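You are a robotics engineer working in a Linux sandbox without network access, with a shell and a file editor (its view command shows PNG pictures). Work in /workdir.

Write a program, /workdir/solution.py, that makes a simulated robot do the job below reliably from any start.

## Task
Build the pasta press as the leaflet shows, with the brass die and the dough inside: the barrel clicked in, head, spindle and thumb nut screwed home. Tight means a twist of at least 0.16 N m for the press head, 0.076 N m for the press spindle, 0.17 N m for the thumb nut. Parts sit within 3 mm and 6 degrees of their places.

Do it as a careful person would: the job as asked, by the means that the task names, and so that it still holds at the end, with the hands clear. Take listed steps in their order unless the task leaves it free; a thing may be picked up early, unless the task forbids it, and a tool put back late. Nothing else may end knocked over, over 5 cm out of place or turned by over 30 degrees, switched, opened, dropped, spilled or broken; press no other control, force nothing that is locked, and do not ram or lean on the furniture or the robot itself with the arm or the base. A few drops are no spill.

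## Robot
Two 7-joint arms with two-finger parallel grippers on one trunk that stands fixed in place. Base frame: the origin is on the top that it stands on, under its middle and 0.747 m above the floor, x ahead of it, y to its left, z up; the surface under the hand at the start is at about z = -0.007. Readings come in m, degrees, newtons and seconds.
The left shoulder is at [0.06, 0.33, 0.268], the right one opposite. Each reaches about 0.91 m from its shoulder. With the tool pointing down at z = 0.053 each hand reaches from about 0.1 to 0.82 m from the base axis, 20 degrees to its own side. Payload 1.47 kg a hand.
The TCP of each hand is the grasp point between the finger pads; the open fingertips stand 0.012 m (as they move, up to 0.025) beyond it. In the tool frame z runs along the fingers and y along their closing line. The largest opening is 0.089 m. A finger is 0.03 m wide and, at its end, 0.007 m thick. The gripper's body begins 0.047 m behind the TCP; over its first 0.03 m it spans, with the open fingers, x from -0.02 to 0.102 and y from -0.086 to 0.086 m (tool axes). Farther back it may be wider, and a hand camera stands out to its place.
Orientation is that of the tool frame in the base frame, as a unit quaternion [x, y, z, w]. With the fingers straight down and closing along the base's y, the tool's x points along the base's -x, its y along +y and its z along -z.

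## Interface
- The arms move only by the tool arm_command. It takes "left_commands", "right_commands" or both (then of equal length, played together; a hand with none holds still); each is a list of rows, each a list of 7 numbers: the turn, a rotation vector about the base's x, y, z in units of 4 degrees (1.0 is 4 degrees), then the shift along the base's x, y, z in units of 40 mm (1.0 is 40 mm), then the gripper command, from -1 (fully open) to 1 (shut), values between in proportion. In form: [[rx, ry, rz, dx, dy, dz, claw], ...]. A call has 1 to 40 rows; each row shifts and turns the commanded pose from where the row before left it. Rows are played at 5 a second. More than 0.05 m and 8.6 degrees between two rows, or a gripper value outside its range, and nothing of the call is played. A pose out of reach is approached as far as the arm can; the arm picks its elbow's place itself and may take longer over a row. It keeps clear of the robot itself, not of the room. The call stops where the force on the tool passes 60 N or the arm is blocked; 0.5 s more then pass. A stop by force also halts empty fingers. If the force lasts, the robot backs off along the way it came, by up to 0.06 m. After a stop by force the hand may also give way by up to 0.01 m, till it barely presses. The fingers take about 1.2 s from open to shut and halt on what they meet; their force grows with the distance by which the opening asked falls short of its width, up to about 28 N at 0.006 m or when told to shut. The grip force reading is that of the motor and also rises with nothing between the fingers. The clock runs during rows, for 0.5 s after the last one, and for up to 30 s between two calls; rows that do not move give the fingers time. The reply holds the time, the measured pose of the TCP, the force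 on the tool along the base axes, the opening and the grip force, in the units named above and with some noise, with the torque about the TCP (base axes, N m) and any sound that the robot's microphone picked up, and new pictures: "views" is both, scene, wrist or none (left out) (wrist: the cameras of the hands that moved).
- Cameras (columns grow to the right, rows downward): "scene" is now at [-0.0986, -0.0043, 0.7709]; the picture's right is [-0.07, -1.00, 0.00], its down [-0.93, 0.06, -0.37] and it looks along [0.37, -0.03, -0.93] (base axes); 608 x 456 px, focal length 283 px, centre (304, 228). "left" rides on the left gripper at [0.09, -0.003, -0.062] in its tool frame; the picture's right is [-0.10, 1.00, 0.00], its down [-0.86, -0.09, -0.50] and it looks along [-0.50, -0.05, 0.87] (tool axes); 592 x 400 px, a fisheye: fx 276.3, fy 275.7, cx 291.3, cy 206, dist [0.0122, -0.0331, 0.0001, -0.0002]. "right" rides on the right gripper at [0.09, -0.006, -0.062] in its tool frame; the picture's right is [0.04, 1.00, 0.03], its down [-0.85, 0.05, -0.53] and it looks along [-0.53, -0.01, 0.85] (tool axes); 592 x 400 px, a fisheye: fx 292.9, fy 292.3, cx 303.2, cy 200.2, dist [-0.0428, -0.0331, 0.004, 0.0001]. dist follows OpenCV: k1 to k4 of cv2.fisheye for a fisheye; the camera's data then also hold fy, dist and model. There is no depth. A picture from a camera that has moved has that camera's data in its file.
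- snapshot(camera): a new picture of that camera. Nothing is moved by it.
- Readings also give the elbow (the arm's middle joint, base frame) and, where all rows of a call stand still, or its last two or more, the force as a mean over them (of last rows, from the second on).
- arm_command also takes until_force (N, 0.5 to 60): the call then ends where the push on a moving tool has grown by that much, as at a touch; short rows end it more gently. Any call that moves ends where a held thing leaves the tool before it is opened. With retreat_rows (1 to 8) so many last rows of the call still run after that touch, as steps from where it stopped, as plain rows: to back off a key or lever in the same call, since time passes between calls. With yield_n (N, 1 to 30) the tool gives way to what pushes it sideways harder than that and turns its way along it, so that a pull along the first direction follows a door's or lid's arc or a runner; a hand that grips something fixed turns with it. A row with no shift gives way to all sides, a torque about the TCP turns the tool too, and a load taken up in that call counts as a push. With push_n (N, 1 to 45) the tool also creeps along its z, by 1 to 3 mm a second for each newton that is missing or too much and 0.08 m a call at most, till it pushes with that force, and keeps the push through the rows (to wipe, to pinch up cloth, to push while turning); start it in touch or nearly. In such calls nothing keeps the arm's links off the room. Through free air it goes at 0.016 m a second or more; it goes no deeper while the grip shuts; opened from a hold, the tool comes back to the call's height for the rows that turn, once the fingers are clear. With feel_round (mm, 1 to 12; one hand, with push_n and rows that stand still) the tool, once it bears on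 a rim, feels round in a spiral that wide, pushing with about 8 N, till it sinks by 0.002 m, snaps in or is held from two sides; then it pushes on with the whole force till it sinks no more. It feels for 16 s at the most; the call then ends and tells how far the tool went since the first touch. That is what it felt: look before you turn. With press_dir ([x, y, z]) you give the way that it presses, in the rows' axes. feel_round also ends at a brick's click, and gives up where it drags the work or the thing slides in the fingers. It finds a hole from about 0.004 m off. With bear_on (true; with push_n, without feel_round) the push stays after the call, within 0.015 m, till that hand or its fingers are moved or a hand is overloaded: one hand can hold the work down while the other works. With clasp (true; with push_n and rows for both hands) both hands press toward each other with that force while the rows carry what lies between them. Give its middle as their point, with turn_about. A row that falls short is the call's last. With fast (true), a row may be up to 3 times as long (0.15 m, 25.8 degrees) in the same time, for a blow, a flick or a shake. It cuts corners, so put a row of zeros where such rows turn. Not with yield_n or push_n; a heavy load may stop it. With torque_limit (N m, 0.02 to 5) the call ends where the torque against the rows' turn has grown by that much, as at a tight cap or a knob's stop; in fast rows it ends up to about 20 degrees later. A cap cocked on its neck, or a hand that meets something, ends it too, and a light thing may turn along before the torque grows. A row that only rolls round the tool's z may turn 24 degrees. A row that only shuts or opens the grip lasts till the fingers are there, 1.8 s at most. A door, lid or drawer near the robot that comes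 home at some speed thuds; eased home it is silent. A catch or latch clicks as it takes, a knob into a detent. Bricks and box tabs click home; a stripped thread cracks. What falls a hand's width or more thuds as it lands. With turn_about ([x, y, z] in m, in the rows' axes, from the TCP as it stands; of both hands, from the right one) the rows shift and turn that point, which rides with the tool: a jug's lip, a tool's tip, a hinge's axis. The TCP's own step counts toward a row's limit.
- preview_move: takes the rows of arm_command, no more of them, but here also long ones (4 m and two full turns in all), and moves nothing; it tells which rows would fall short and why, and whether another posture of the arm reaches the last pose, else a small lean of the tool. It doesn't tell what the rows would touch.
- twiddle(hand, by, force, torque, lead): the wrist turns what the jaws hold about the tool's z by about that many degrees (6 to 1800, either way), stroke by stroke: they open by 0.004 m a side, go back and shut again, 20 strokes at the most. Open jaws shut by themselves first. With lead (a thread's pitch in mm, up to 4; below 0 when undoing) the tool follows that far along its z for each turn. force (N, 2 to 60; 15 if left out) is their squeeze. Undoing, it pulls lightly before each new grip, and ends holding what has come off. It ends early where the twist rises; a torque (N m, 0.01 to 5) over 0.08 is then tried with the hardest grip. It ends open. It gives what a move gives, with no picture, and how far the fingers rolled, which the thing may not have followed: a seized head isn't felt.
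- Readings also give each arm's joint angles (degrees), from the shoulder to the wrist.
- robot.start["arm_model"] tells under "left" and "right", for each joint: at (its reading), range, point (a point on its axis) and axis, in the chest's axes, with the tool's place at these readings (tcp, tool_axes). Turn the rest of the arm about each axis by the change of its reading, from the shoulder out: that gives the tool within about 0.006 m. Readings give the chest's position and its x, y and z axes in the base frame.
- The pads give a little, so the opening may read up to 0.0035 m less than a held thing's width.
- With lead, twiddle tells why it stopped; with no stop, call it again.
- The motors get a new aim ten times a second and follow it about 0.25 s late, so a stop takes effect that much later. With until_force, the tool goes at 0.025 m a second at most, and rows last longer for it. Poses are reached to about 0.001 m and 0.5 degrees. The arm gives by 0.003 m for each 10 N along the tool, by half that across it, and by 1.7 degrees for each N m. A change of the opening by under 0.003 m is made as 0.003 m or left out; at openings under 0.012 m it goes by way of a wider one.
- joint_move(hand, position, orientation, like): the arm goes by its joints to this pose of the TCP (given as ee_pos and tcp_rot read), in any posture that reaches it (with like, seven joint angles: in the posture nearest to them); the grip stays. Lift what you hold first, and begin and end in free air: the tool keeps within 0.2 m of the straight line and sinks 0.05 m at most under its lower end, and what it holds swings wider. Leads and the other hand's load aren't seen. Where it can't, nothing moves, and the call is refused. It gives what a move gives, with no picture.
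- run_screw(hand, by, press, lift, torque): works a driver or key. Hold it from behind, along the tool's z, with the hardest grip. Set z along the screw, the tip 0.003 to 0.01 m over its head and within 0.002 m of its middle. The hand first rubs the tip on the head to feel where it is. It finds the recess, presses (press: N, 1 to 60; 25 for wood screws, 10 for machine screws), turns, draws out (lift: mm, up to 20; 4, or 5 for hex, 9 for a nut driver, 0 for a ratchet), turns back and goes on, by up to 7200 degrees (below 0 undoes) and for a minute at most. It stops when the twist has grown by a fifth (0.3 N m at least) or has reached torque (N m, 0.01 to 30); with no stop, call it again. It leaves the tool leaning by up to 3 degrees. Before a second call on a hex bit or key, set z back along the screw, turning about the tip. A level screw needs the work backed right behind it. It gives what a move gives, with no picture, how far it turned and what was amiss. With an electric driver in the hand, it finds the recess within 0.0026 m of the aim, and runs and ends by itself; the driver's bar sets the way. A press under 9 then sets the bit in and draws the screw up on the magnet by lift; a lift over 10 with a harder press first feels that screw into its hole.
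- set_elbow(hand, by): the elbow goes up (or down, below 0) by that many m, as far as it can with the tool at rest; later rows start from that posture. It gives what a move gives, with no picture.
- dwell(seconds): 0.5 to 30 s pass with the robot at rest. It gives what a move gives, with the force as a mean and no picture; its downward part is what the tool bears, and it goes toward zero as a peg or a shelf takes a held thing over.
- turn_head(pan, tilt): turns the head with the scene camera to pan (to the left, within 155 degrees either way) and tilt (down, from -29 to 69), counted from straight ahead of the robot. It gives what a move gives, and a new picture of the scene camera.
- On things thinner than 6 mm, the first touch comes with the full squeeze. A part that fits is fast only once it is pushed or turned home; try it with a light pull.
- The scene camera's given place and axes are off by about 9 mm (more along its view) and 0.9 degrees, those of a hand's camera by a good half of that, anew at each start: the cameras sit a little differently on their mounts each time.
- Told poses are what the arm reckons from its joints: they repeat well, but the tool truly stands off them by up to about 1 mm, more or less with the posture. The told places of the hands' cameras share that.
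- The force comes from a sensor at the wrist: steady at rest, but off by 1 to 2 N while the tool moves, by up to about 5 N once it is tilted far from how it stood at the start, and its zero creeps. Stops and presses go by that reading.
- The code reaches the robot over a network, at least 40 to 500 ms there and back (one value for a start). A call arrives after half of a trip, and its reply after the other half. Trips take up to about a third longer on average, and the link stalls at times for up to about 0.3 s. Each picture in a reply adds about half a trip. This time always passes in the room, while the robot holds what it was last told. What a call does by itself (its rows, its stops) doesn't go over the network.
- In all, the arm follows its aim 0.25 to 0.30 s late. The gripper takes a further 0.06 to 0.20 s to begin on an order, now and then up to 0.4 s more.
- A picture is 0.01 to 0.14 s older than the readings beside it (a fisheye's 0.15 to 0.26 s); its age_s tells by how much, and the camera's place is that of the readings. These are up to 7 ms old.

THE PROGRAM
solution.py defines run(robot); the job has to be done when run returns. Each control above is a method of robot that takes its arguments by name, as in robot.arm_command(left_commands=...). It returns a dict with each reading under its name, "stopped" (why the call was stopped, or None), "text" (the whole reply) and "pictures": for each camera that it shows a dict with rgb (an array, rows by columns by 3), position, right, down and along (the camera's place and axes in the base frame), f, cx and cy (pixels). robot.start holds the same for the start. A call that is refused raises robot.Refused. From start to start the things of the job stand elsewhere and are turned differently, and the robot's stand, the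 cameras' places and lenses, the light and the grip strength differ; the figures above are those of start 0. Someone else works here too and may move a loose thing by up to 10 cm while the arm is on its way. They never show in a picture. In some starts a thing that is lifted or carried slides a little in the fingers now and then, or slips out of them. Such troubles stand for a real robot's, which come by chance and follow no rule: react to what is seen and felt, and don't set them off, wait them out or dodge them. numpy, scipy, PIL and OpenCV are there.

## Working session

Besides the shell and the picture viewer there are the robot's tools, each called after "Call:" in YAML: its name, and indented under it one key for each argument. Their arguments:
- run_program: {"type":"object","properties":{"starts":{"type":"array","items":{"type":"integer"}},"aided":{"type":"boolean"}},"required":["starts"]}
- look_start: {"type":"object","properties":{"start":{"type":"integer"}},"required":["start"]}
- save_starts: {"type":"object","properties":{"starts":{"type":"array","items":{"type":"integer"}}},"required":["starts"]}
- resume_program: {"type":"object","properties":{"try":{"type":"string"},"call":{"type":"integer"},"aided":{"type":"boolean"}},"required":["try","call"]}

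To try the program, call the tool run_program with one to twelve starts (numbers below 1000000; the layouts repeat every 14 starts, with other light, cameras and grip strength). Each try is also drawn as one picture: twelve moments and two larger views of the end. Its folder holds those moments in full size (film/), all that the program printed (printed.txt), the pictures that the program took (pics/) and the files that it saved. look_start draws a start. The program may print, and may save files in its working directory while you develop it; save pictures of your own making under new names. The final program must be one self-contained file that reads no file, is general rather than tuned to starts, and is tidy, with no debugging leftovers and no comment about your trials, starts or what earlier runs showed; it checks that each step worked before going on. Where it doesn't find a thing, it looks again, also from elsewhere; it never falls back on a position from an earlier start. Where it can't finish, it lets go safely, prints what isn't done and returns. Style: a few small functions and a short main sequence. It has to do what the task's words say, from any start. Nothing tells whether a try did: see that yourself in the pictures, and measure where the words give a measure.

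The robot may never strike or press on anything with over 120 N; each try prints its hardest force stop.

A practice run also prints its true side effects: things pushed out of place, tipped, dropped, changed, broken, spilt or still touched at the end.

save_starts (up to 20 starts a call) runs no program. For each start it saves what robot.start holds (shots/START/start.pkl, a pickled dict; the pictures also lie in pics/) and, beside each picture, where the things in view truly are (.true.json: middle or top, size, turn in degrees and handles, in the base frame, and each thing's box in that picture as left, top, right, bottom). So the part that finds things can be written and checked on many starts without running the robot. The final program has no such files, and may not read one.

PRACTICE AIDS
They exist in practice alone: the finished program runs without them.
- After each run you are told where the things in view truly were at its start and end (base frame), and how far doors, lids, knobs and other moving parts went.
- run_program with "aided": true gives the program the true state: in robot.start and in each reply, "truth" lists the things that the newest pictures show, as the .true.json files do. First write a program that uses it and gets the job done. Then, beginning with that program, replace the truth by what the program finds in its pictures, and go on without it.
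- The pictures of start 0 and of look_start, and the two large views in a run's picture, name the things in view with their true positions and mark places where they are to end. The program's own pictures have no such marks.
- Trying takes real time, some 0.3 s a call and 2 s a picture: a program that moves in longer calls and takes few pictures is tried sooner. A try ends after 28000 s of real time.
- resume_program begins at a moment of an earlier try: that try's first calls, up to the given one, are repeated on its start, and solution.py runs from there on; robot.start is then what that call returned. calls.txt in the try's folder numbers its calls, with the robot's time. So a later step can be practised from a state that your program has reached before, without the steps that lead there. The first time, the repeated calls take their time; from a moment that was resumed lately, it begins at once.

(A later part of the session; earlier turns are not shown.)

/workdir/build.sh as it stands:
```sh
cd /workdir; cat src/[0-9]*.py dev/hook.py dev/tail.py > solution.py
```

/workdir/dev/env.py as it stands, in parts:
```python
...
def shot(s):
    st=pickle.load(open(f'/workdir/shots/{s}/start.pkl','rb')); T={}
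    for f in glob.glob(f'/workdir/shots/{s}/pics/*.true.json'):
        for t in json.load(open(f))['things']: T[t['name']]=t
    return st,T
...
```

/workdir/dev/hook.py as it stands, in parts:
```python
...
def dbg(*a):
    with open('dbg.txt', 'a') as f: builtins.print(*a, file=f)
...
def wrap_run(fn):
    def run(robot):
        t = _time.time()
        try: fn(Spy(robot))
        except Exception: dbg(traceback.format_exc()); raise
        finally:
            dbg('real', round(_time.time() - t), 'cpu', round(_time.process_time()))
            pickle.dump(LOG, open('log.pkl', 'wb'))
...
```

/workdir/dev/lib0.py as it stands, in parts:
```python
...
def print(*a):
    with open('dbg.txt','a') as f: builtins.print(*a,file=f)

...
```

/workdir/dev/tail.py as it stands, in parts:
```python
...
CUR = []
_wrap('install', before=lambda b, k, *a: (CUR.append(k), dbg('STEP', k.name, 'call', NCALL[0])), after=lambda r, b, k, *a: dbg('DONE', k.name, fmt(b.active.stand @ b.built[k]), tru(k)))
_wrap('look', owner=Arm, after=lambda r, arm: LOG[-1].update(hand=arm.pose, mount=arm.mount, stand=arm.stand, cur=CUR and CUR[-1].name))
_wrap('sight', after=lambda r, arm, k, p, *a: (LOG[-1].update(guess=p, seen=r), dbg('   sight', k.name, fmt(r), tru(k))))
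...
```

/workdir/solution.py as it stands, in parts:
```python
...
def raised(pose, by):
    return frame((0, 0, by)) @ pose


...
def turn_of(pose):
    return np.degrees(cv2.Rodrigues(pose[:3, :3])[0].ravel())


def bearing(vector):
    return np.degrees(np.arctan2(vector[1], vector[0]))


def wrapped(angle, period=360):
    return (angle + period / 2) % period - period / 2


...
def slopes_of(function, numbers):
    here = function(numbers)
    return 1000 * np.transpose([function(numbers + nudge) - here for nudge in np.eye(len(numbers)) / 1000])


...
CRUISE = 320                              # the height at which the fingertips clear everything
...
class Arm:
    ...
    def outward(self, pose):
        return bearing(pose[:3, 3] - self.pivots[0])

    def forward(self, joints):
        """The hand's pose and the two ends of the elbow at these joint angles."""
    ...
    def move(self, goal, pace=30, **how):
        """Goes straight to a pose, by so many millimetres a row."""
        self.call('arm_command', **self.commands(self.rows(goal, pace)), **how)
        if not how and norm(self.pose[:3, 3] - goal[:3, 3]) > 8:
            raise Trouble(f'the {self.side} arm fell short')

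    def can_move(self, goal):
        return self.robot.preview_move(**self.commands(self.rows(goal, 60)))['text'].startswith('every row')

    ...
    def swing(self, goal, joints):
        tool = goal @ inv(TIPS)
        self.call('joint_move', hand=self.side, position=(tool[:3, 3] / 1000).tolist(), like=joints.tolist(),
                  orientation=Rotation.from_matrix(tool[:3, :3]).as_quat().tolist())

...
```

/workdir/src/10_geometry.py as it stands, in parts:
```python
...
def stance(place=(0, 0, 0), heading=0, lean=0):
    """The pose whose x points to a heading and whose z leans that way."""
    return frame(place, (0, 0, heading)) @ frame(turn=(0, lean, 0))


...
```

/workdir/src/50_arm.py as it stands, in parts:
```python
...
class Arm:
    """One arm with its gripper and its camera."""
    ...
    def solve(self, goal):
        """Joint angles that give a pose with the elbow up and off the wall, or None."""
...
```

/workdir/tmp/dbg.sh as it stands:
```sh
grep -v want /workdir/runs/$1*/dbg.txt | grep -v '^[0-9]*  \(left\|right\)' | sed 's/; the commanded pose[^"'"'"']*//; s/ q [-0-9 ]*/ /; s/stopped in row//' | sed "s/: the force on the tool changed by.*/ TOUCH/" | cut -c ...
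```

```bash
cd /workdir && for d in runs/028_*; do echo $d; grep -B3 -A1 'install/click/move' $d/dbg.txt | grep -v 'regard/look' | sed 's/ q [-0-9 ]*/ /' | cut -c1-190; grep ^CAL $d/dbg.txt | tr '\n' ' '; echo; done
```

```text
runs/028_start100
118 install/enter/move l t286 (198.8 -26.6 143.5 h-142.7 t0.1) F -0.1 -0.3 -3.1 w46.1 27.7 stopped in row 26 (left hand): the force on the tool changed by as much as was asked; the commanded
   held barrel (198.4 -27.0 81.3 h-93.6 t0.0) TRUE 199 -25 z80..170 yaw 87 tilt 1
120 install/click/move l t293 (198.5 -27.8 143.0 h-142.6 t0.3) F -6.14 13.7 30.58 w46.1 27.6 
121 let_go/grip/rest l t295 (198.4 -27.6 143.3 h-142.6 t0.1) F 0.01 0.28 -0.47 w60.0 0.0 
CAL right (198.8 -25.9 -8.3 h-3.6 t0.0) S 1.057 CAL left (199.1 -26.7 -7.3 h-3.7 t0.0) S 1.054 
runs/028_start101
CAL right (186.7 -19.4 -0.3 h-3.2 t0.0) S 1.001 CAL left (187.0 -19.2 -0.9 h-3.3 t0.0) S 1.001 
runs/028_start102
122 install/enter/rest l t284 (202.8 -29.6 122.7 h-48.5 t-0.5) F 0.53 0.96 0.66 w40.5 27.9 the left tool went since the first touch: [-0.0002, 0.0007, -0.006] stopped in row 3 (left hand): i
   held barrel (203.1 -30.0 68.2 h85.8 t0.3) TRUE 203 -29 z68..147 yaw -96 tilt 0
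124 install/click/move l t291 (204.5 -32.4 114.1 h-48.4 t-0.9) F 1.75 3.51 12.42 w40.1 26.4 
125 let_go/grip/rest l t294 (204.3 -32.0 114.2 h-48.4 t-0.9) F 0.44 -0.01 -0.11 w53.6 0.0 
CAL right (202.6 -29.3 -10.3 h-3.9 t0.0) S 0.931 CAL left (202.8 -29.8 -9.3 h-4.1 t0.0) S 0.928 
runs/028_start104

runs/028_start105
119 install/enter/rest l t295 (205.8 -25.6 146.9 h-117.9 t0.9) F -0.76 -0.97 -0.66 w46.0 27.5 the left tool went since the first touch: [0.0002, -0.0014, -0.0002] stopped in row 3 (left hand
   held barrel (205.5 -24.7 84.5 h-88.4 t0.8) TRUE 206 -24 z84..174 yaw 91 tilt 1
121 install/click/move l t302 (204.6 -27.3 138.9 h-117.8 t0.9) F -6.06 6.58 15.8 w45.5 27.0 
122 let_go/grip/rest l t305 (204.5 -27.0 139.0 h-117.9 t0.8) F 0.19 0.16 -0.44 w59.3 0.0 
CAL right (205.9 -23.2 -2.3 h1.0 t0.0) S 1.046 CAL left (206.1 -23.5 -2.6 h0.9 t0.0) S 1.049 
runs/028_start107
121 install/enter/move l t262 (205.6 -11.4 142.8 h10.3 t-0.2) F 0.81 0.24 -1.69 w45.2 28.3 stopped in row 27 (left hand): the force on the tool changed by as much as was asked; the commanded
   held barrel (205.2 -11.4 82.2 h89.7 t-0.1) TRUE 205 -12 z82..170 yaw -90 tilt 0
123 install/click/move l t269 (206.1 -11.4 135.0 h10.3 t-0.2) F -1.86 9.37 17.63 w45.2 28.0 heard: snap
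124 let_go/grip/rest l t271 (206.1 -11.4 134.9 h10.3 t-0.2) F -0.24 -0.24 -0.22 w58.7 0.1 
CAL right (206.3 -11.2 -2.6 h-0.1 t0.0) S 1.024 CAL left (205.3 -11.4 -3.9 h-0.2 t0.0) S 1.032 
runs/028_start109
118 install/enter/move l t280 (208.3 -3.7 138.6 h-17.1 t-0.4) F -0.3 -0.2 -2.8 w43.1 27.4 stopped in row 25 (left hand): the force on the tool changed by as much as was asked; the commanded 
   held barrel (208.5 -4.1 78.9 h92.8 t0.0) TRUE 208 -3 z79..164 yaw -87 tilt 0
120 install/click/move l t287 (209.5 -4.7 133.2 h-17.6 t-0.4) F -3.84 9.02 20.43 w43.1 27.2 heard: snap
121 let_go/grip/rest l t290 (209.5 -4.7 133.1 h-17.6 t-0.4) F -0.15 0.2 -0.48 w56.8 0.0 
CAL right (207.8 -3.8 -3.7 h2.8 t0.0) S 0.997 CAL left (208.0 -4.1 -4.3 h2.9 t0.0) S 1.001 
runs/028_start111

runs/028_start112
120 install/enter/move r t256 (206.0 -31.3 144.5 h40.9 t-0.3) F 0.3 0.4 -3.3 w46.4 27.6 stopped in row 26 (right hand): the force on the tool changed by as much as was asked; the commanded p
   held barrel (205.8 -31.8 81.9 h88.4 t0.0) TRUE 205 -32 z82..172 yaw -89 tilt 0
122 install/click/move r t262 (206.0 -30.8 143.6 h40.9 t-0.3) F 0.1 0.4 -2.3 w46.4 27.0 heard: snap stopped in row 22 (right hand): the force on the tool changed by as much as was asked; the
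123 let_go/grip/rest r t264 (206.0 -30.8 143.6 h40.9 t-0.3) F -0.06 0.12 -0.48 w60.0 0.1 
CAL right (205.5 -31.5 -6.6 h-1.7 t0.0) S 1.062 CAL left (205.5 -31.3 -6.5 h-1.5 t0.0) S 1.062 
runs/028_start120
121 install/enter/rest l t274 (190.4 -44.1 144.5 h-67.6 t1.2) F -0.77 -0.19 0.36 w45.6 27.0 the left tool went since the first touch: [-0.001, -0.0024, -0.0001]
   held barrel (191.1 -42.7 82.9 h82.1 t-1.4) TRUE 191 -42 z81..171 yaw -96 tilt 1
123 install/click/move l t281 (191.6 -47.3 136.0 h-67.9 t1.1) F 6.82 8.83 17.36 w45.6 27.6 
124 let_go/grip/rest l t283 (191.5 -46.5 136.4 h-68.0 t1.0) F -0.22 0.25 -0.14 w59.2 0.1 
CAL right (191.3 -41.5 -6.1 h-6.5 t0.0) S 1.046 CAL left (190.8 -42.1 -4.9 h-6.7 t0.0) S 1.043 
runs/028_start127
70 install/enter/move l t176 (501.1 350.1 126.2 h23.0 t0.5) F 0.3 -0.3 -2.1 w41.2 27.2 stopped in row 24 (left hand): the force on the tool changed by as much as was asked; the commanded pos
   held barrel (500.4 350.3 70.1 h-137.6 t-0.3) TRUE 501 350 z71..152 yaw 44 tilt 0
72 install/click/move l t182 (502.1 349.9 125.7 h23.0 t0.3) F -14.1 -1.73 30.38 w41.2 27.7 
73 let_go/grip/rest l t185 (501.7 349.9 126.1 h23.0 t0.5) F 0.37 -0.2 -0.26 w54.8 0.1 
CAL left (500.7 349.6 -9.4 h132.6 t0.0) S 0.952 
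runs/028_start145
72 install/enter/move l t175 (493.2 392.1 139.1 h17.0 t0.1) F 0.0 0.1 -2.4 w46.1 28.0 stopped in row 26 (left hand): the force on the tool changed by as much as was asked; the commanded pose
   held barrel (493.0 392.1 77.7 h-132.3 t-0.1) TRUE 492 392 z78..167 yaw 48 tilt 0
74 install/click/move l t181 (495.5 393.3 132.7 h17.2 t-0.3) F -4.76 0.56 13.99 w46.1 28.1 heard: snap
75 let_go/grip/rest l t183 (495.4 393.4 132.6 h17.2 t-0.3) F 0.08 -0.1 -0.77 w59.5 0.2 
CAL left (492.7 392.2 -9.3 h137.7 t0.0) S 1.046 
```

```bash
cd /workdir && sed -n '/^STEP brass/,$p' runs/028_start112/dbg.txt | grep -v '^  File\|^    \|^Trace\|tour' | sed 's/ q [-0-9 ]*/ /' | cut -c1-170 | head -62; sed -n '/^STEP barrel/,$p' runs/028_start101/dbg.txt | sed 's/ q [-0-9 ]*/ /' | cut -c1-250 | sed -n '11,22p'
```

```text
STEP brass die call 126
127 use/travel/swing r t276 (340.0 -330.1 320.2 h0.2 t0.3) F -0.1 0.4 -0.2 w60.0 0.0 
128 approach/travel/swing l t278 (109.8 190.1 319.8 h-71.7 t24.0) F 1.0 -0.5 -0.2 w0.0 20.7 
130 fetch/grip/rest l t280 (109.9 190.1 319.6 h-71.7 t24.0) F 1.04 -0.4 -0.1 w52.4 0.1 
131 install/fetch/move l t282 (110.2 190.4 130.2 h-71.5 t24.0) F 1.09 -0.61 -0.42 w52.4 0.0 
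132 sight/look/rest l t284 (110.2 190.3 130.4 h-71.5 t24.0) F 0.85 -0.18 0.06 w52.4 0.1 L27
   sight brass die (109.2 191.2 -6.5 h-1.5 t0.0) TRUE 109 192 z-7..10 yaw -119 tilt 0
133 install/fetch/move l t285 (108.9 191.3 130.4 h-71.0 t23.9) F 0.69 -0.4 0.21 w52.4 0.0 
134 install/fetch/move l t290 (109.2 191.3 20.6 h-71.4 t24.2) F 0.84 -0.31 0.01 w52.4 0.1 
135 sight/look/rest l t291 (109.2 191.1 20.6 h-71.4 t24.1) F 0.8 -0.28 -0.03 w52.4 0.1 L28
   sight brass die (110.0 189.6 -6.5 h-1.5 t0.0) TRUE 109 192 z-7..10 yaw -119 tilt 0
136 install/fetch/move l t293 (109.2 190.1 20.9 h-72.1 t24.1) F 0.69 -0.41 0.0 w52.4 0.1 
137 install/fetch/move l t294 (110.2 189.3 1.9 h-71.2 t24.0) F 0.75 -0.46 0.02 w52.4 0.1 
138 sight/look/rest l t296 (110.2 189.3 1.9 h-71.2 t24.0) F 0.64 -0.44 0.05 w52.4 0.0 L29
   sight brass die (109.0 192.6 -6.5 h-1.5 t0.0) TRUE 109 192 z-7..10 yaw -119 tilt 0
139 fetch/grip/rest l t298 (110.3 189.3 1.9 h-71.2 t24.0) F 0.71 -0.3 0.32 w38.0 27.6 
140 fetch/look/rest l t299 (110.3 189.3 1.9 h-71.2 t24.0) F 0.68 -0.27 0.34 w38.0 27.8 L30
141 install/fetch/move l t301 (110.7 188.9 36.8 h-71.2 t24.0) F 0.68 -0.1 -1.42 w38.0 27.9 
142 fetch/rise/move l t304 (110.1 189.1 320.2 h-71.3 t24.1) F 0.52 0.01 -0.93 w38.0 27.6 
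143 regard/look/rest l t305 (110.1 189.2 320.1 h-71.3 t23.9) F 0.55 -0.3 -1.35 w38.0 27.8 L31
   held brass die (109.1 192.5 311.6 h-1.6 t-0.1) TRUE 109 192 z311..328 yaw -119 tilt 0
144 approach/travel/swing l t307 (206.9 -34.6 319.7 h-71.2 t23.9) F 0.7 -0.1 -1.2 w38.0 27.4 
146 install/enter/move l t309 (206.1 -34.4 199.4 h-71.2 t24.1) F 0.85 -0.39 -1.61 w38.0 27.7 
147 regard/look/rest l t310 (206.1 -34.5 199.6 h-71.2 t24.0) F 0.58 -0.11 -1.22 w38.0 27.8 L32
   held brass die (205.0 -31.2 191.2 h-1.5 t-0.0) TRUE 205 -32 z191..208 yaw -119 tilt 0
148 install/enter/move l t312 (206.5 -34.8 182.9 h-71.2 t24.1) F 0.5 -0.35 -1.15 w38.0 27.8 
149 install/enter/move l t314 (206.3 -34.3 176.9 h-71.2 t24.0) F 0.5 -0.2 -1.5 w38.0 28.2 stopped in row 5 (left hand): the force on the tool changed by as much as was as
150 install/enter/rest l t320 (206.0 -34.3 173.6 h-71.1 t23.6) F 0.38 0.45 3.38 w38.0 28.0 the left tool went since the first touch: [-0.0006, 0.0003, 0.0001] stopped in 
151 regard/look/rest l t321 (206.1 -34.3 173.6 h-71.1 t23.6) F 0.39 -0.26 0.56 w38.0 28.0 L33
   held brass die (205.1 -31.0 165.1 h-1.5 t-0.6) TRUE 205 -32 z165..182 yaw -119 tilt 1
152 let_go/grip/rest l t323 (206.1 -34.4 173.6 h-71.1 t23.6) F 0.43 -0.35 0.05 w52.0 0.1 heard: thud
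153 drop_in/let_go/move l t325 (206.4 -34.0 219.1 h-71.1 t23.6) F 0.51 -0.27 0.23 w52.0 0.0 
154 drop_in/look/rest l t326 (206.4 -34.0 219.0 h-71.1 t23.6) F 0.48 -0.38 0.03 w52.0 0.2 L34
155 tamp/grip/rest l t328 (206.4 -34.0 218.9 h-71.1 t23.6) F 0.44 -0.37 0.01 w0.0 21.1 
156 travel/rise/move l t330 (205.8 -34.1 320.0 h-71.1 t23.6) F 0.27 -0.29 0.37 w0.0 20.5 
157 approach/travel/swing l t331 (205.3 -30.7 319.5 h-68.0 t-0.0) F 0.4 -0.3 0.1 w0.0 20.9 
159 drop_in/tamp/move l t333 (205.5 -31.4 207.0 h-68.0 t-0.0) F 0.58 -0.29 -0.16 w0.0 21.0 
160 drop_in/tamp/move l t334 (205.3 -31.3 197.0 h-68.0 t-0.0) F 0.24 -0.25 0.11 w0.0 20.8 
161 drop_in/tamp/move l t339 (205.3 -31.3 167.1 h-68.0 t-0.0) F 0.28 -0.36 -0.15 w0.0 21.2 
162 install/rise/move l t342 (205.3 -30.9 320.7 h-68.0 t-0.0) F 0.23 0.0 0.22 w0.0 20.9 
163 install/look/rest l t343 (205.3 -30.9 320.5 h-68.0 t-0.0) F 0.26 -0.26 -0.04 w0.0 20.8 L35
DONE brass die (205.5 -31.3 84.8 h-1.5 t0.0) TRUE 205 -31 z85..102 yaw -122 tilt 0
STEP dough call 163
164 approach/travel/swing l t347 (327.0 200.7 319.6 h-51.4 t0.2) F 0.3 0.0 0.1 w0.0 21.0 
166 fetch/grip/rest l t350 (327.0 200.7 319.6 h-51.4 t0.2) F 0.31 -0.04 0.02 w50.4 0.0 
167 install/fetch/move l t352 (326.9 202.2 130.6 h-51.4 t-0.1) F 0.64 -0.16 -0.09 w50.4 0.0 
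168 sight/look/rest l t353 (326.9 202.2 130.5 h-51.4 t-0.1) F 0.28 0.08 0.06 w50.4 0.1 L36
   sight dough (329.0 203.1 -6.5 h-1.5 t0.0) TRUE 329 203 z-7..30 yaw -66 tilt 0
169 install/fetch/move l t354 (328.8 203.1 130.4 h-51.4 t-0.1) F 0.28 -0.14 0.03 w50.4 0.0 
170 install/fetch/move l t359 (328.8 203.2 39.2 h-51.4 t-0.1) F 0.39 0.04 0.07 w50.4 0.1 
171 sight/look/rest l t360 (328.8 203.1 39.3 h-51.4 t-0.1) F 0.39 0.01 0.2 w50.4 0.1 L37
   sight dough (330.6 202.1 -6.5 h-1.5 t0.0) TRUE 329 203 z-7..30 yaw -66 tilt 0
172 install/fetch/move l t362 (330.8 202.4 39.3 h-51.4 t0.4) F 0.41 -0.06 0.31 w50.4 0.0 
173 install/fetch/move l t364 (330.1 202.1 10.5 h-51.5 t0.1) F 0.7 -0.09 0.49 w50.4 0.1 
174 sight/look/rest l t365 (330.2 202.1 10.5 h-51.5 t0.1) F 0.59 -0.09 0.5 w50.4 0.0 L38
   TROUBLE in sight it is not where it was TRUE 329 203 z-7..30 yaw -66 tilt 0
175 install/rise/move l t368 (330.0 202.3 320.0 h-51.5 t-0.1) F 0.2 -0.09 0.49 w50.4 0.0 
176 seek/grip/rest l t370 (330.0 202.3 319.9 h-51.5 t-0.1) F 0.46 -0.03 0.19 w88.8 0.0 
177 approach/travel/swing l t373 (205.2 -31.7 320.0 h141.7 t-0.2) F 0.5 0.1 0.2 w88.8 0.0 
181 approach/travel/swing l t378 (205.1 -31.0 319.6 h-158.0 t0.3) F 0.5 0.1 0.2 w88.8 0.2 
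185 approach/travel/swing l t382 (206.0 -31.3 320.2 h-97.9 t-0.3) F 0.5 0.0 0.3 w88.8 0.1 
189 approach/travel/swing l t387 (205.5 -31.2 320.2 h-38.1 t0.3) F 0.5 0.1 0.7 w88.8 0.0 
107 install/fetch/move l t232 (213.5 90.4 94.0 h61.8 t0.5) F -0.05 0.04 -0.21 w56.7 0.1 
108 install/fetch/move l t234 (213.0 90.0 58.2 h61.8 t0.5) F 0.04 0.03 -0.21 w56.7 0.0 
109 sight/look/rest l t235 (213.0 90.1 58.2 h61.8 t0.5) F -0.01 0.11 -0.14 w56.7 0.1 L21
   sight barrel (213.2 89.6 -0.9 h141.3 t0.0) TRUE 213 89 z0..85 yaw -38 tilt 0
110 fetch/grip/rest l t237 (213.0 90.3 58.0 h62.0 t0.3) F -0.12 0.14 0.09 w44.1 27.8 
111 fetch/look/rest l t239 (213.0 90.4 58.0 h62.0 t0.3) F -0.06 0.02 0.17 w44.1 27.7 L22
112 install/fetch/move l t241 (213.2 91.0 92.9 h62.0 t0.2) F -0.02 0.22 -3.35 w44.1 27.2 
113 fetch/rise/move l t243 (213.6 90.7 320.7 h62.0 t0.3) F -0.15 0.54 0.61 w31.5 0.9 heard: thud stopped in row 10 (left hand): the held thing left the tool; the commanded pose is now the measured one
   TROUBLE in fetch it slipped out of the fingers TRUE 213 89 z0..85 yaw -38 tilt 0
114 seek/grip/rest l t245 (213.7 91.0 320.5 h62.0 t0.1) F -0.03 0.15 -0.27 w88.8 0.2 
115 approach/travel/swing l t252 (187.1 -19.6 319.8 h140.1 t-0.2) F -0.1 0.0 -0.3 w88.8 0.1 
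117 seek/tour/move l t253 (187.2 -18.4 319.8 h140.1 t0.3) F -0.01 0.07 -0.35 w88.8 0.0 
```

```bash
cd /workdir
cat > tmp/t20.py <<'E'
exec(open('/workdir/dev/env.py').read())
st,T=shot(6)
class R: start=st
a=Arm(R,'right',stance((196,-355,-9),6))
print(a.model['range']); print(a.pivots); print(np.array(a.model['axis'])); print(a.model['at'])
rng=np.array(a.model['range']).copy()
a.model['range']=(rng+(-40,40)).tolist()
for r in (130,138,150,170):
  for z in (120,140,160,185,220,250,320):
    print(r,z,a.solve(stance((60+r,-330,z),0)))
E
python tmp/t20.py; grep -v '^  File\|^    \|^Trace' runs/028_start111/dbg.txt | cut -c1-150 | tail -n 22;  grep -v '^  File\|^    \|^Trace' runs/028_start104/dbg.txt | cut -c1-450 | tail -n 18 | head -14
```

```text
[[-175.0, 175.0], [-116.0, 118.0], [-175.0, 175.0], [-3.0, 181.0], [-175.0, 175.0], [-95.0, 178.0], [-175.0, 175.0]]
[[  59.9 -330.2  268.2]
 [  59.9 -330.2  268.2]
 [  54.7 -254.9  551.4]
 [  56.  -305.6  564.9]
 [  66.6 -655.4  535.6]
 [  66.6 -655.4  535.6]
 [  68.8 -731.   438.3]]
[[ 0.      0.      1.    ]
 [ 0.9976  0.0693  0.    ]
 [-0.0178  0.2569  0.9663]
 [ 0.9995  0.0293  0.0107]
 [ 0.0311 -0.9531 -0.3012]
 [ 0.9994  0.0338 -0.0035]
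 [-0.0036  0.0038 -1.    ]]
[-86.03, -14.92, -2.37, 122.44, -0.85, 72.7, 91.87]
130 120 [  0.0949 -88.4232   0.0012 180.9022  -0.0023  87.5296   0.099 ]
130 140 [  0.095  -86.5799   0.0018 177.2873  -0.0017  89.3005   0.0989]
130 160 [  0.1013 -84.7094  -0.0021 173.6438  -0.0057  91.0742   0.1045]
130 185 [  0.0951 -82.3416   0.0029 169.0453  -0.0007  93.3044   0.0986]
130 220 [  0.4044 -78.9626  -0.1559 162.5074  -0.1577  96.4633   0.3595]
130 250 [ -0.1735 -76.0005   0.1246 156.792    0.1189  99.2167  -0.1222]
130 320 [  0.0944 -68.7952   0.0046 142.9274   0.0007 105.8756   0.0973]
138 120 [  0.0893 -84.4176   0.0011 180.2331  -0.0025  84.1922   0.0935]
138 140 [  0.0895 -83.1146   0.0017 176.7048  -0.002   86.4178   0.0934]
138 160 [  0.0903 -81.659    0.0017 173.1276  -0.002   88.5396   0.0939]
138 185 [  0.0897 -79.6867   0.0027 168.5913  -0.001   91.1035   0.0931]
138 220 [  0.0856 -76.7151   0.0055 162.1165   0.0017  94.6067   0.0895]
138 250 [ -0.5243 -74.0148   0.2947 156.4397   0.2822  97.5829  -0.4038]
138 320 [  0.0893 -67.2268   0.0044 142.6339   0.0005 104.6009   0.0922]
150 120 [  0.082  -78.5783   0.0011 179.0988  -0.0028  79.4875   0.0863]
150 140 [  0.0828 -78.0098   0.0012 175.7085  -0.0027  82.3098   0.0867]
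150 160 [  0.0823 -77.1317   0.0021 172.2388  -0.0017  84.9007   0.0861]
150 185 [  0.0828 -75.7222   0.0023 167.8057  -0.0015  87.9242   0.0862]
150 220 [ -0.4889 -73.3407   0.3337 161.436    0.3163  91.9124  -0.3803]
150 250 [ -1.1425 -71.0244   0.627  155.8248   0.5919  95.2062  -0.8831]
150 320 [  0.0825 -64.8511   0.0041 142.1202   0.0002 102.7385   0.0852]
170 120 [  0.0722 -69.4266   0.0011 176.9107  -0.0033  72.5237   0.0767]
170 140 [  0.0725 -69.8545   0.0014 173.7577  -0.0028  76.1044   0.0766]
170 160 [  0.0729 -69.795    0.0017 170.4782  -0.0024  79.3244   0.0766]
170 185 [  0.0731 -69.2182   0.0021 166.2342  -0.0019  82.9917   0.0766]
170 220 [  0.0631 -67.7381   0.009  160.0639   0.0046  87.6821   0.0684]
170 250 [  0.0734 -66.0154   0.0029 154.5806  -0.001   91.4429   0.0763]
170 320 [  0.0734 -60.8414   0.0037 141.0701  -0.0003  99.7792   0.0759]
20 calibrate/tour/move r t53 (204.0 -355.2 184.9 h139.8 t0.2) F -0.07 0.04 -0.43 w88.8 0.0 q 6 -78 -11 167 -10 90 -135 
21 tour/look/rest r t54 (204.0 -355.2 185.0 h139.8 t0.2) F -0.29 0.1 -0.13 w88.8 0.0 q 6 -78 -11 167 -10 90 -135 L5
22 travel/rise/move r t56 (203.9 -355.4 320.5 h139.8 t0.2) F -0.34 0.15 0.04 w88.8 0.0 q 9 -66 -7 142 -7 104 -135 
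23 approach/travel/swing r t58 (204.2 -355.7 319.8 h79.5 t-25.1) F 0.1 -0.4 -0.8 w88.8 0.1 q -21 -61 -14 142 11 105 -104 
25 calibrate/tour/move r t61 (204.3 -356.0 185.1 h80.1 t-24.8) F 0.2 -0.22 -1.03 w88.8 0.1 q -41 -64 -5 165 15 92 -124 
26 tour/look/rest r t62 (204.3 -356.0 185.1 h80.0 t-24.7) F 0.03 -0.11 -0.69 w88.8 0.1 q -41 -64 -5 165 15 92 -124 L6
27 travel/rise/move r t64 (204.1 -355.9 320.1 h80.1 t-24.7) F 0.02 -0.01 -0.32 w88.8 0.0 q -40 -58 -5 141 17 109 -118 
28 approach/travel/swing r t68 (204.0 -355.6 319.7 h-10.3 t15.2) F -0.3 0.3 0.0 w88.8 0.2 q -9 -50 0 135 0 109 0 
30 calibrate/tour/move r t70 (204.2 -355.6 184.9 h-9.7 t14.8) F 0.01 0.42 -0.51 w88.8 0.1 q -9 -54 0 159 0 89 0 
31 tour/look/rest r t72 (204.4 -355.6 185.1 h-9.7 t14.7) F -0.26 0.47 -0.13 w88.8 0.2 q -9 -54 0 159 0 89 0 L7
32 travel/rise/move r t74 (204.4 -355.4 320.6 h-9.7 t14.7) F -0.58 0.48 0.26 w88.8 0.1 q -9 -50 0 135 0 109 0 
33 approach/travel/swing r t77 (204.0 -356.1 320.0 h-100.1 t-25.0) F -0.4 0.4 0.9 w88.8 0.1 q 0 -61 15 142 -11 105 104 
35 calibrate/tour/move r t79 (204.3 -355.4 185.1 h-100.1 t-25.0) F -0.43 0.49 0.37 w88.8 0.1 q 3 -67 19 166 -5 89 110 
36 tour/look/rest r t80 (204.4 -355.4 185.3 h-100.1 t-25.0) F -0.66 0.38 0.84 w88.8 0.1 q 3 -67 19 166 -5 89 110 L8
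37 travel/rise/move r t83 (204.0 -355.5 319.4 h-100.1 t-25.0) F -0.6 0.37 1.2 w88.8 0.0 q 0 -61 15 142 -11 105 104 
38 approach/travel/swing r t85 (204.3 -355.6 320.1 h-160.1 t0.4) F -0.2 0.2 0.0 w88.8 0.1 q -13 -65 1 142 1 103 147 
39 tour/approach/can_move PREVIEW right hand would fall short: row 3 (row 3: the arm would meet the robot's body; short by 0.01 m and 0.0 degrees; no 
40 calibrate/grip/rest r t88 (204.4 -355.6 319.9 h-160.0 t0.2) F -0.29 0.39 -0.02 w0.0 22.5 q -13 -65 1 142 1 103 147 
   TROUBLE in calibrate no hand gets there []
<run_path>.Trouble: no hand gets there

real 173 cpu 24
18 tour/look/rest r t42 (198.3 -357.2 320.9 h123.9 t0.1) F 0.02 -0.15 0.04 w88.8 0.1 q -11 -66 0 142 0 104 -135 L4
19 approach/travel/swing r t50 (195.9 -354.9 319.9 h139.7 t0.1) F 0.0 0.0 0.0 w88.8 0.1 q -7 -67 -1 142 -1 104 -147 
20 tour/approach/can_move PREVIEW right hand would fall short: row 3 (row 3: the arm would meet the robot's body; short by 0.008 m and 0.0 degrees; no clear posture reaches the last pose from here; it does with the tool turned by [-11.0, 10.0, 0.0] degrees about the base axes)
21 approach/travel/swing r t52 (195.7 -355.5 319.9 h79.2 t-25.0) F -0.2 -0.2 0.0 w88.8 0.1 q -21 -63 -15 142 10 106 -104 
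22 tour/approach/can_move PREVIEW right hand would fall short: row 3 (row 3: the arm would meet the robot's body; short by 0.042 m and 0.0 degrees; no clear posture reaches the last pose from here; it does with the tool turned by [2.0, 13.0, 6.0] degrees about the base axes)
23 approach/travel/swing r t55 (195.4 -355.4 319.9 h-10.7 t15.0) F 0.0 0.0 -0.2 w88.8 0.0 q -10 -52 0 136 0 110 0 
25 calibrate/tour/move r t58 (196.1 -355.4 184.7 h-10.5 t15.0) F 0.24 -0.11 -0.29 w88.8 0.0 q -10 -56 0 160 0 91 0 
26 tour/look/rest r t59 (196.1 -355.4 184.9 h-10.5 t15.0) F -0.01 -0.05 0.13 w88.8 0.1 q -10 -56 0 160 0 91 0 L5
27 travel/rise/move r t61 (195.8 -354.8 319.9 h-10.5 t15.0) F -0.29 -0.07 0.25 w88.8 0.1 q -9 -52 0 136 0 110 0 
28 approach/travel/swing r t64 (195.6 -355.8 320.2 h-100.6 t-25.2) F 0.1 0.0 0.2 w88.8 0.1 q 0 -63 15 143 -10 106 103 
29 tour/approach/can_move PREVIEW right hand would fall short: row 3 (row 3: the arm would meet the robot's body; short by 0.02 m and 0.0 degrees; no clear posture reaches the last pose from here; it does with the tool turned by [-15.0, 3.0, 0.0] degrees about the base axes)
30 approach/travel/swing r t66 (196.0 -355.5 320.5 h-160.5 t-0.2) F 0.0 0.0 0.0 w88.8 0.1 q -13 -67 1 142 1 104 147 
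31 tour/approach/can_move PREVIEW right hand would fall short: row 3 (row 3: the arm would meet the robot's body; short by 0.034 m and 0.0 degrees; no clear posture reaches the last pose from here; it does with the tool turned by [-5.0, 14.0, 0.0] degrees about the base axes)
32 calibrate/grip/rest r t69 (195.9 -355.3 319.9 h-160.5 t-0.2) F 0.07 -0.13 0.03 w0.0 22.4 q -13 -67 1 142 1 104 147 
```

```bash
cd /workdir && python - <<'E'
import re
s=open('dev/hook.py').read()
s=s.replace("except Exception: dbg(traceback.format_exc()); raise","except Exception as e: dbg('CRASH', repr(e), *['%s:%d' % (x.name, x.lineno) for x in traceback.extract_tb(e.__traceback__) if x.name != 'g'])")
open('dev/hook.py','w').write(s)
s=open('dev/tail.py').read()
s=s.replace("cur=CUR and CUR[-1].name","cur=CUR[-1].name if CUR else None")
open('dev/tail.py','w').write(s)
E
cat > dev/x1.py <<'E'
def solve2(arm, goal, swivel, flip):
    def misses(joints):
        hand, elbow = arm.forward(joints)
        return np.r_[hand[:3, 3] - goal[:3, 3], 3 * turn_of(inv(goal) @ hand), 0.2 * (joints[2] - swivel)]
    sign, out = (-1 if arm.side == 'left' else 1), arm.outward(goal)
    joints = np.array([sign * out - swivel, -10, swivel, 130, flip, -50 if flip else 70, sign * wrapped(out - bearing(goal[:, 0]) + flip)])
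    for damping in np.geomspace(0.001, 0.1, 40):
        slopes = slopes_of(misses, joints)
        step = -np.linalg.solve(slopes.T @ slopes + damping * np.eye(7), slopes.T @ misses(joints))
        joints += step * 20 / max(20, abs(step).max())
    return joints, norm(misses(joints)[:6])
def run(robot):
    arm = Arm(robot, 'right', stance((196, -355, -9), 6))
    P = (194, -355)
    out = arm.outward(stance((*P, 0)))
    for sw, flip, hs in ((0, 0, (0, 60, -60)), (50, 0, (0, 90, -90)), (-50, 0, (0, 90, -90)), (15, 160, (90, -90, 30)), (-15, -160, (90, -90))):
        for h in hs:
            g = stance((*P, CRUISE if not flip else 260), out + h)
            q, e = solve2(arm, g, sw, flip)
            dbg('TRY', sw, flip, h, q, round(e, 1), arm.forward(q)[1][0])
            try:
                arm.swing(g, q)
                if arm.can_move(raised(g, 138 - g[2, 3])):
                    arm.move(raised(g, 138 - g[2, 3])); arm.move(g)
            except (robot.Refused, Trouble) as e: pass
run = wrap_run(run)
E
cat src/[0-9]*.py dev/hook.py dev/x1.py > solution.py
cat > tmp/t21.py <<'E'
exec(open('/workdir/dev/env.py').read())
exec(open('/workdir/dev/x1.py').read().split('def run')[0])
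st,T=shot(6)
class R: start=st
a=Arm(R,'right',stance((196,-355,-9),6))
for sw,flip in ((0,0),(25,0),(50,0),(-50,0),(75,0),(15,160),(-15,160),(-15,-160)):
  for z in (140,250,320):
    q,e=solve2(a,stance((194,-355,z),-10+60),sw,flip); print(sw,flip,z,q.round(),round(e,1),a.forward(q)[1].round().ravel())
E
python tmp/t21.py
```

```text
0 0 140 [-10. -84.  -0. 177.  -0.  87. -60.] 0.0 [-218. -263.  352. -237. -362.  352.]
0 0 250 [-10. -74.  -0. 157.  -0.  98. -60.] 0.0 [-201. -267.  397. -219. -365.  397.]
0 0 320 [-10. -68.  -0. 143.  -0. 105. -60.] 0.0 [-184. -270.  429. -202. -368.  429.]
25 0 140 [-41. -90.  25. 175.  25.  94. -89.] 0.0 [-138. -111.  308. -197. -179.  351.]
25 0 250 [ -84.  -92.   24.  153.   27.  117. -121.] 0.0 [ 62. -34. 298. -29. -42. 339.]
25 0 320 [ -94.  -85.   20.  139.   24.  123. -129.] 0.1 [113. -45. 339.  19. -42. 373.]
50 0 140 [ -83. -116.   40.  170.   44.  123. -125.] 0.2 [ 70. -49. 169. -10. -31. 227.]
50 0 250 [ -92.  -96.   25.  152.   29.  121. -129.] 0.3 [106. -36. 280.  15. -29. 321.]
50 0 320 [ -95.  -85.   20.  139.   24.  124. -129.] 0.4 [115. -46. 338.  21. -41. 372.]
-50 0 140 [  62. -116.  -40.  170.  -44.  123.    4.] 0.2 [ -56. -593.  187.   25. -604.  129.]
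-50 0 250 [ 71. -96. -25. 152. -29. 121.   8.] 0.3 [ -29. -614.  292.   58. -639.  251.]
-50 0 320 [ 74. -85. -20. 139. -24. 124.   8.] 0.4 [ -18. -607.  348.   72. -636.  314.]
75 0 140 [ -83. -116.   40.  170.   44.  123. -125.] 0.6 [ 70. -49. 169. -10. -31. 228.]
75 0 250 [ -92.  -96.   25.  152.   29.  121. -129.] 0.7 [106. -36. 280.  15. -29. 322.]
75 0 320 [ -95.  -85.   20.  139.   24.  124. -129.] 0.6 [115. -46. 338.  21. -41. 372.]
15 160 140 [-35. -34.  15. 158. 190. -56. 102.] 0.0 [ -28. -234.  537.  -66. -326.  551.]
15 160 250 [-42. -41.  15. 143. 190. -77.  97.] 0.0 [ -37. -205.  521.  -87. -290.  538.]
15 160 320 [-46. -40.  15. 131. 190. -88.  95.] 0.0 [ -26. -201.  523.  -82. -283.  539.]
-15 160 140 [ 14. -34. -15. 158. 170. -56. 137.] 0.0 [ -57. -359.  541.  -54. -458.  526.]
-15 160 250 [ 21. -41. -15. 143. 170. -77. 142.] 0.0 [ -80. -383.  526.  -64. -480.  509.]
-15 160 320 [ 25. -40. -15. 131. 170. -88. 144.] 0.0 [ -74. -391.  528.  -51. -487.  511.]
-15 -160 140 [  14.  -34.  -15.  158. -190.  -56.  137.] 0.0 [ -57. -359.  541.  -54. -458.  526.]
-15 -160 250 [  21.  -41.  -15.  143. -190.  -77.  142.] 0.0 [ -80. -383.  526.  -64. -480.  509.]
-15 -160 320 [  25.  -40.  -15.  131. -190.  -88.  144.] 0.0 [ -74. -391.  528.  -51. -487.  511.]
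```

```bash
cd /workdir && sed -i 's/for sw, flip, hs in .*/for sw, flip, hs in ((0, 0, (0, 70)), (18, 0, (0, -70)), (-18, 0, (0, 70)), (-15, 160, (90, 45, -90, -45)), (15, -160, (90, -90))):/' dev/x1.py && cat src/[0-9]*.py dev/hook.py dev/x1.py > solution.py
```

```text
(no output)
```

Call:
run_program:
  starts: [104]
  aided: true

```text
start 104: the program ran to its end; ended at 37 s after 25 calls; force stops 0; side effects: none; picture: runs/029_start104/film.png
truly, at the start (base frame, m): brass die middle [0.037, -0.125, -0.001], turned -64.0 degrees; pasta dough middle [0.227, -0.145, 0.008], turned -83.0 degrees; press piston middle [0.124, -0.107, 0.001], turned -115.0 degrees; press crank middle [0.105, -0.57, 0.014], turned -64.0 degrees; press barrel middle [0.169, -0.229, 0.035], turned -57.0 degrees; press head middle [0.164, -0.456, 0.005], turned -107.0 degrees; press spindle middle [0.258, -0.459, 0.048], turned -103.0 degrees; thumb nut middle [0.283, -0.559, -0.002], turned -79.0 degrees; sieve disk middle [0.178, -0.81, 0.002], turned -84.0 degrees; pasta press leaflet middle [0.466, -0.331, 0.12], turned -94.0 degrees; mill paddle middle [0.316, -0.78, 0.037], turned -54.0 degrees; cross bar middle [0.082, -0.982, 0.0], turned 6.0 degrees; dowel middle [0.222, 0.095, 0.013], turned 6.0 degrees; dowel middle [0.174, 0.09, 0.013], turned 6.0 degrees; blue crock middle [0.279, -0.99, 0.038], turned -84.0 degrees
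truly, at the end (base frame, m): brass die middle [0.037, -0.125, -0.001], turned -64.0 degrees; pasta dough middle [0.227, -0.145, 0.008], turned -83.0 degrees; press piston middle [0.124, -0.107, 0.001], turned -115.0 degrees; press crank middle [0.105, -0.57, 0.014], turned -64.0 degrees; press barrel middle [0.169, -0.229, 0.035], turned -57.0 degrees; press head middle [0.164, -0.456, 0.005], turned -107.0 degrees; press spindle middle [0.258, -0.459, 0.048], turned -103.0 degrees; thumb nut middle [0.283, -0.559, -0.002], turned -79.0 degrees; spindle block middle [0.258, -0.459, 0.007], turned -103.0 degrees; steel die middle [0.073, -0.239, -0.001], turned -64.0 degrees; pasta press leaflet middle [0.466, -0.331, 0.12], turned -94.0 degrees; dowel middle [0.222, 0.095, 0.013], turned 6.0 degrees; dowel middle [0.174, 0.09, 0.013], turned 6.0 degrees
```

```bash
cd /workdir && cut -c1-420 runs/029_start104/dbg.txt
```

```text
TRY 0 0 0 [-10.5 -67.5   0.  142.7  -0.  104.8   0. ] 0.0 [-183.8 -269.4  428.7]
1 swing r t3 (194.1 -354.6 319.7 h-10.3 t-0.1) F -0.1 -0.1 0.0 w88.8 0.1 q -10 -67 0 142 0 104 0 
3 move r t5 (194.2 -355.7 138.2 h-10.4 t-0.1) F 0.08 -0.1 -0.3 w88.8 0.1 q -10 -83 0 177 0 86 0 
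4 move r t8 (193.8 -354.6 320.2 h-11.0 t0.4) F -0.23 -0.19 0.39 w88.8 0.0 q -10 -67 0 142 0 105 0 
TRY 0 0 70 [-10.5 -67.5   0.  142.7  -0.  104.9 -70. ] 0.0 [-183.9 -269.5  428.6]
5 swing r t10 (193.7 -354.6 319.9 h59.6 t-0.1) F -0.1 -0.2 -0.2 w88.8 0.0 q -8 -67 0 142 0 104 -68 
6 can_move PREVIEW right hand would fall short: row 3, 4 (row 3: the arm would meet the robot's body; short by 0.018 m and 0.0 degrees; no clear posture reaches the last pose from here; it does with the tool turned by [8.0, 13.0, 0.0] degrees about the base axes)
TRY 18 0 0 [-70.3 -77.1  17.9 140.6  19.3 114.6 -47.3] 0.0 [ -4.5 -60.5 377.9]
7 swing r t12 (194.1 -355.0 319.7 h-10.6 t-0.1) F -0.5 -0.3 0.3 w88.8 0.0 q -65 -75 17 140 18 113 -43 
9 move r t15 (193.7 -355.2 138.0 h-10.6 t0.1) F 0.05 -0.22 -0.17 w88.8 0.2 q -34 -87 20 176 20 91 -22 
10 move r t18 (193.9 -354.8 319.9 h-10.6 t0.1) F -0.19 -0.12 0.47 w88.8 0.2 q -40 -70 10 142 10 107 -23 
TRY 18 0 -70 [-70.3 -77.1  17.9 140.6  19.3 114.6  22.7] 0.0 [ -4.3 -60.4 377.9]
11 swing r t19 (194.1 -355.4 320.2 h-80.8 t0.1) F 0.0 -0.1 0.0 w88.8 0.2 q -68 -76 17 140 18 114 24 
12 can_move PREVIEW right hand would fall short: row 3, 4 (row 3: the arm would meet the robot's body; short by 0.02 m and 0.0 degrees; no clear posture reaches the last pose from here; it does with the tool turned by [-12.0, 9.0, 0.0] degrees about the base axes)
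TRY -18 0 0 [ 48.8 -77.  -17.9 140.6 -19.2 114.5  47. ] 0.0 [-118.5 -536.8  387.4]
13 swing r t23 (193.8 -355.0 319.6 h-10.3 t0.2) F -0.1 0.1 -0.1 w88.8 0.1 q 44 -75 -17 140 -18 113 43 
15 move r t25 (194.4 -354.5 138.8 h-10.9 t-0.5) F 0.2 -0.14 -0.32 w88.8 0.0 q 33 -97 -33 174 -34 102 41 
16 move r t28 (193.6 -355.4 319.9 h-10.4 t0.3) F -0.12 -0.3 0.31 w88.8 0.0 q 45 -75 -17 140 -18 113 43 
TRY -18 0 70 [ 48.9 -77.  -17.9 140.6 -19.2 114.5 -22.9] 0.0 [-118.4 -536.9  387.4]
17 swing r t30 (193.8 -354.9 319.9 h59.6 t0.1) F -0.1 0.0 0.1 w88.8 0.1 q 48 -76 -17 140 -19 114 -23 
18 can_move PREVIEW right hand would fall short: row 3, 4 (row 3: the arm would meet the robot's body; short by 0.013 m and 0.0 degrees; no clear posture reaches the last pose from here; it does with the tool turned by [8.0, 13.0, 0.0] degrees about the base axes)
TRY -15 160 90 [ 21.5 -40.8 -15.  141.2 170.1 -78.8 112.5] 0.0 [ -80.2 -384.1  525.6]
19 swing REFUSED it found no way there; nothing moved
TRY -15 160 45 [ 21.4 -40.8 -15.  141.2 170.1 -78.8 157.5] 0.0 [ -80.1 -384.1  525.6]
20 swing REFUSED it found no way there; nothing moved
TRY -15 160 -90 [ 21.4 -40.8 -15.  141.2 170.1 -78.8 -67.5] 0.0 [ -80.2 -384.   525.6]
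21 swing REFUSED it found no way there; nothing moved
TRY -15 160 -45 [  21.4  -40.8  -15.   141.2  170.1  -78.8 -112.5] 0.0 [ -80.2 -384.   525.6]
22 swing REFUSED it found no way there; nothing moved
TRY 15 -160 90 [ -42.5  -40.8   15.   141.2 -170.1  -78.8   67.6] 0.0 [ -36.2 -204.1  520.6]
23 swing REFUSED it found no way there; nothing moved
TRY 15 -160 -90 [ -42.5  -40.8   15.   141.2 -170.1  -78.8 -112.4] 0.0 [ -36.2 -204.   520.6]
24 swing r t36 (193.6 -355.1 260.1 h-100.7 t-0.1) F 0.1 0.0 0.0 w88.8 0.1 q -39 -40 13 141 -171 -78 -109 
25 can_move PREVIEW right hand would fall short: row 1, 2, 3 (row 1: the arm would meet the robot's body; short by 0.009 m and 0.0 degrees; no clear posture reaches the last pose from here; it does with the tool turned by [-9.0, 12.0, 0.0] degrees about the base axes)
real 22 cpu 1
```

```bash
cd /workdir
ls runs/028_start112/pics | grep png | sed -n '24,44p' | tr '\n' ' '; python - <<'E'
import cv2,glob,numpy as np
f=sorted(glob.glob('/workdir/runs/028_start112/pics/*.png'))
f=[x for x in f if '/000_' not in x]
ims=[cv2.imread(f[i-1])[::-1,::-1] for i in (21,23,28,29,31,32,37,38)]
cv2.imwrite('/workdir/tmp/a.png',np.vstack([np.hstack([i[:,110:480] for i in ims[k:k+4]]) for k in (0,4)]))
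E
```

```text
134_right.png 136_right.png 140_right.png 144_right.png 148_right.png 153_right.png 160_left.png 163_left.png 167_left.png 169_left.png 172_left.png 177_left.png 181_left.png 185_left.png 194_left.png 200_left.png 203_left.png 207_left.png 213_left.png 217_left.png 222_left.png 
```

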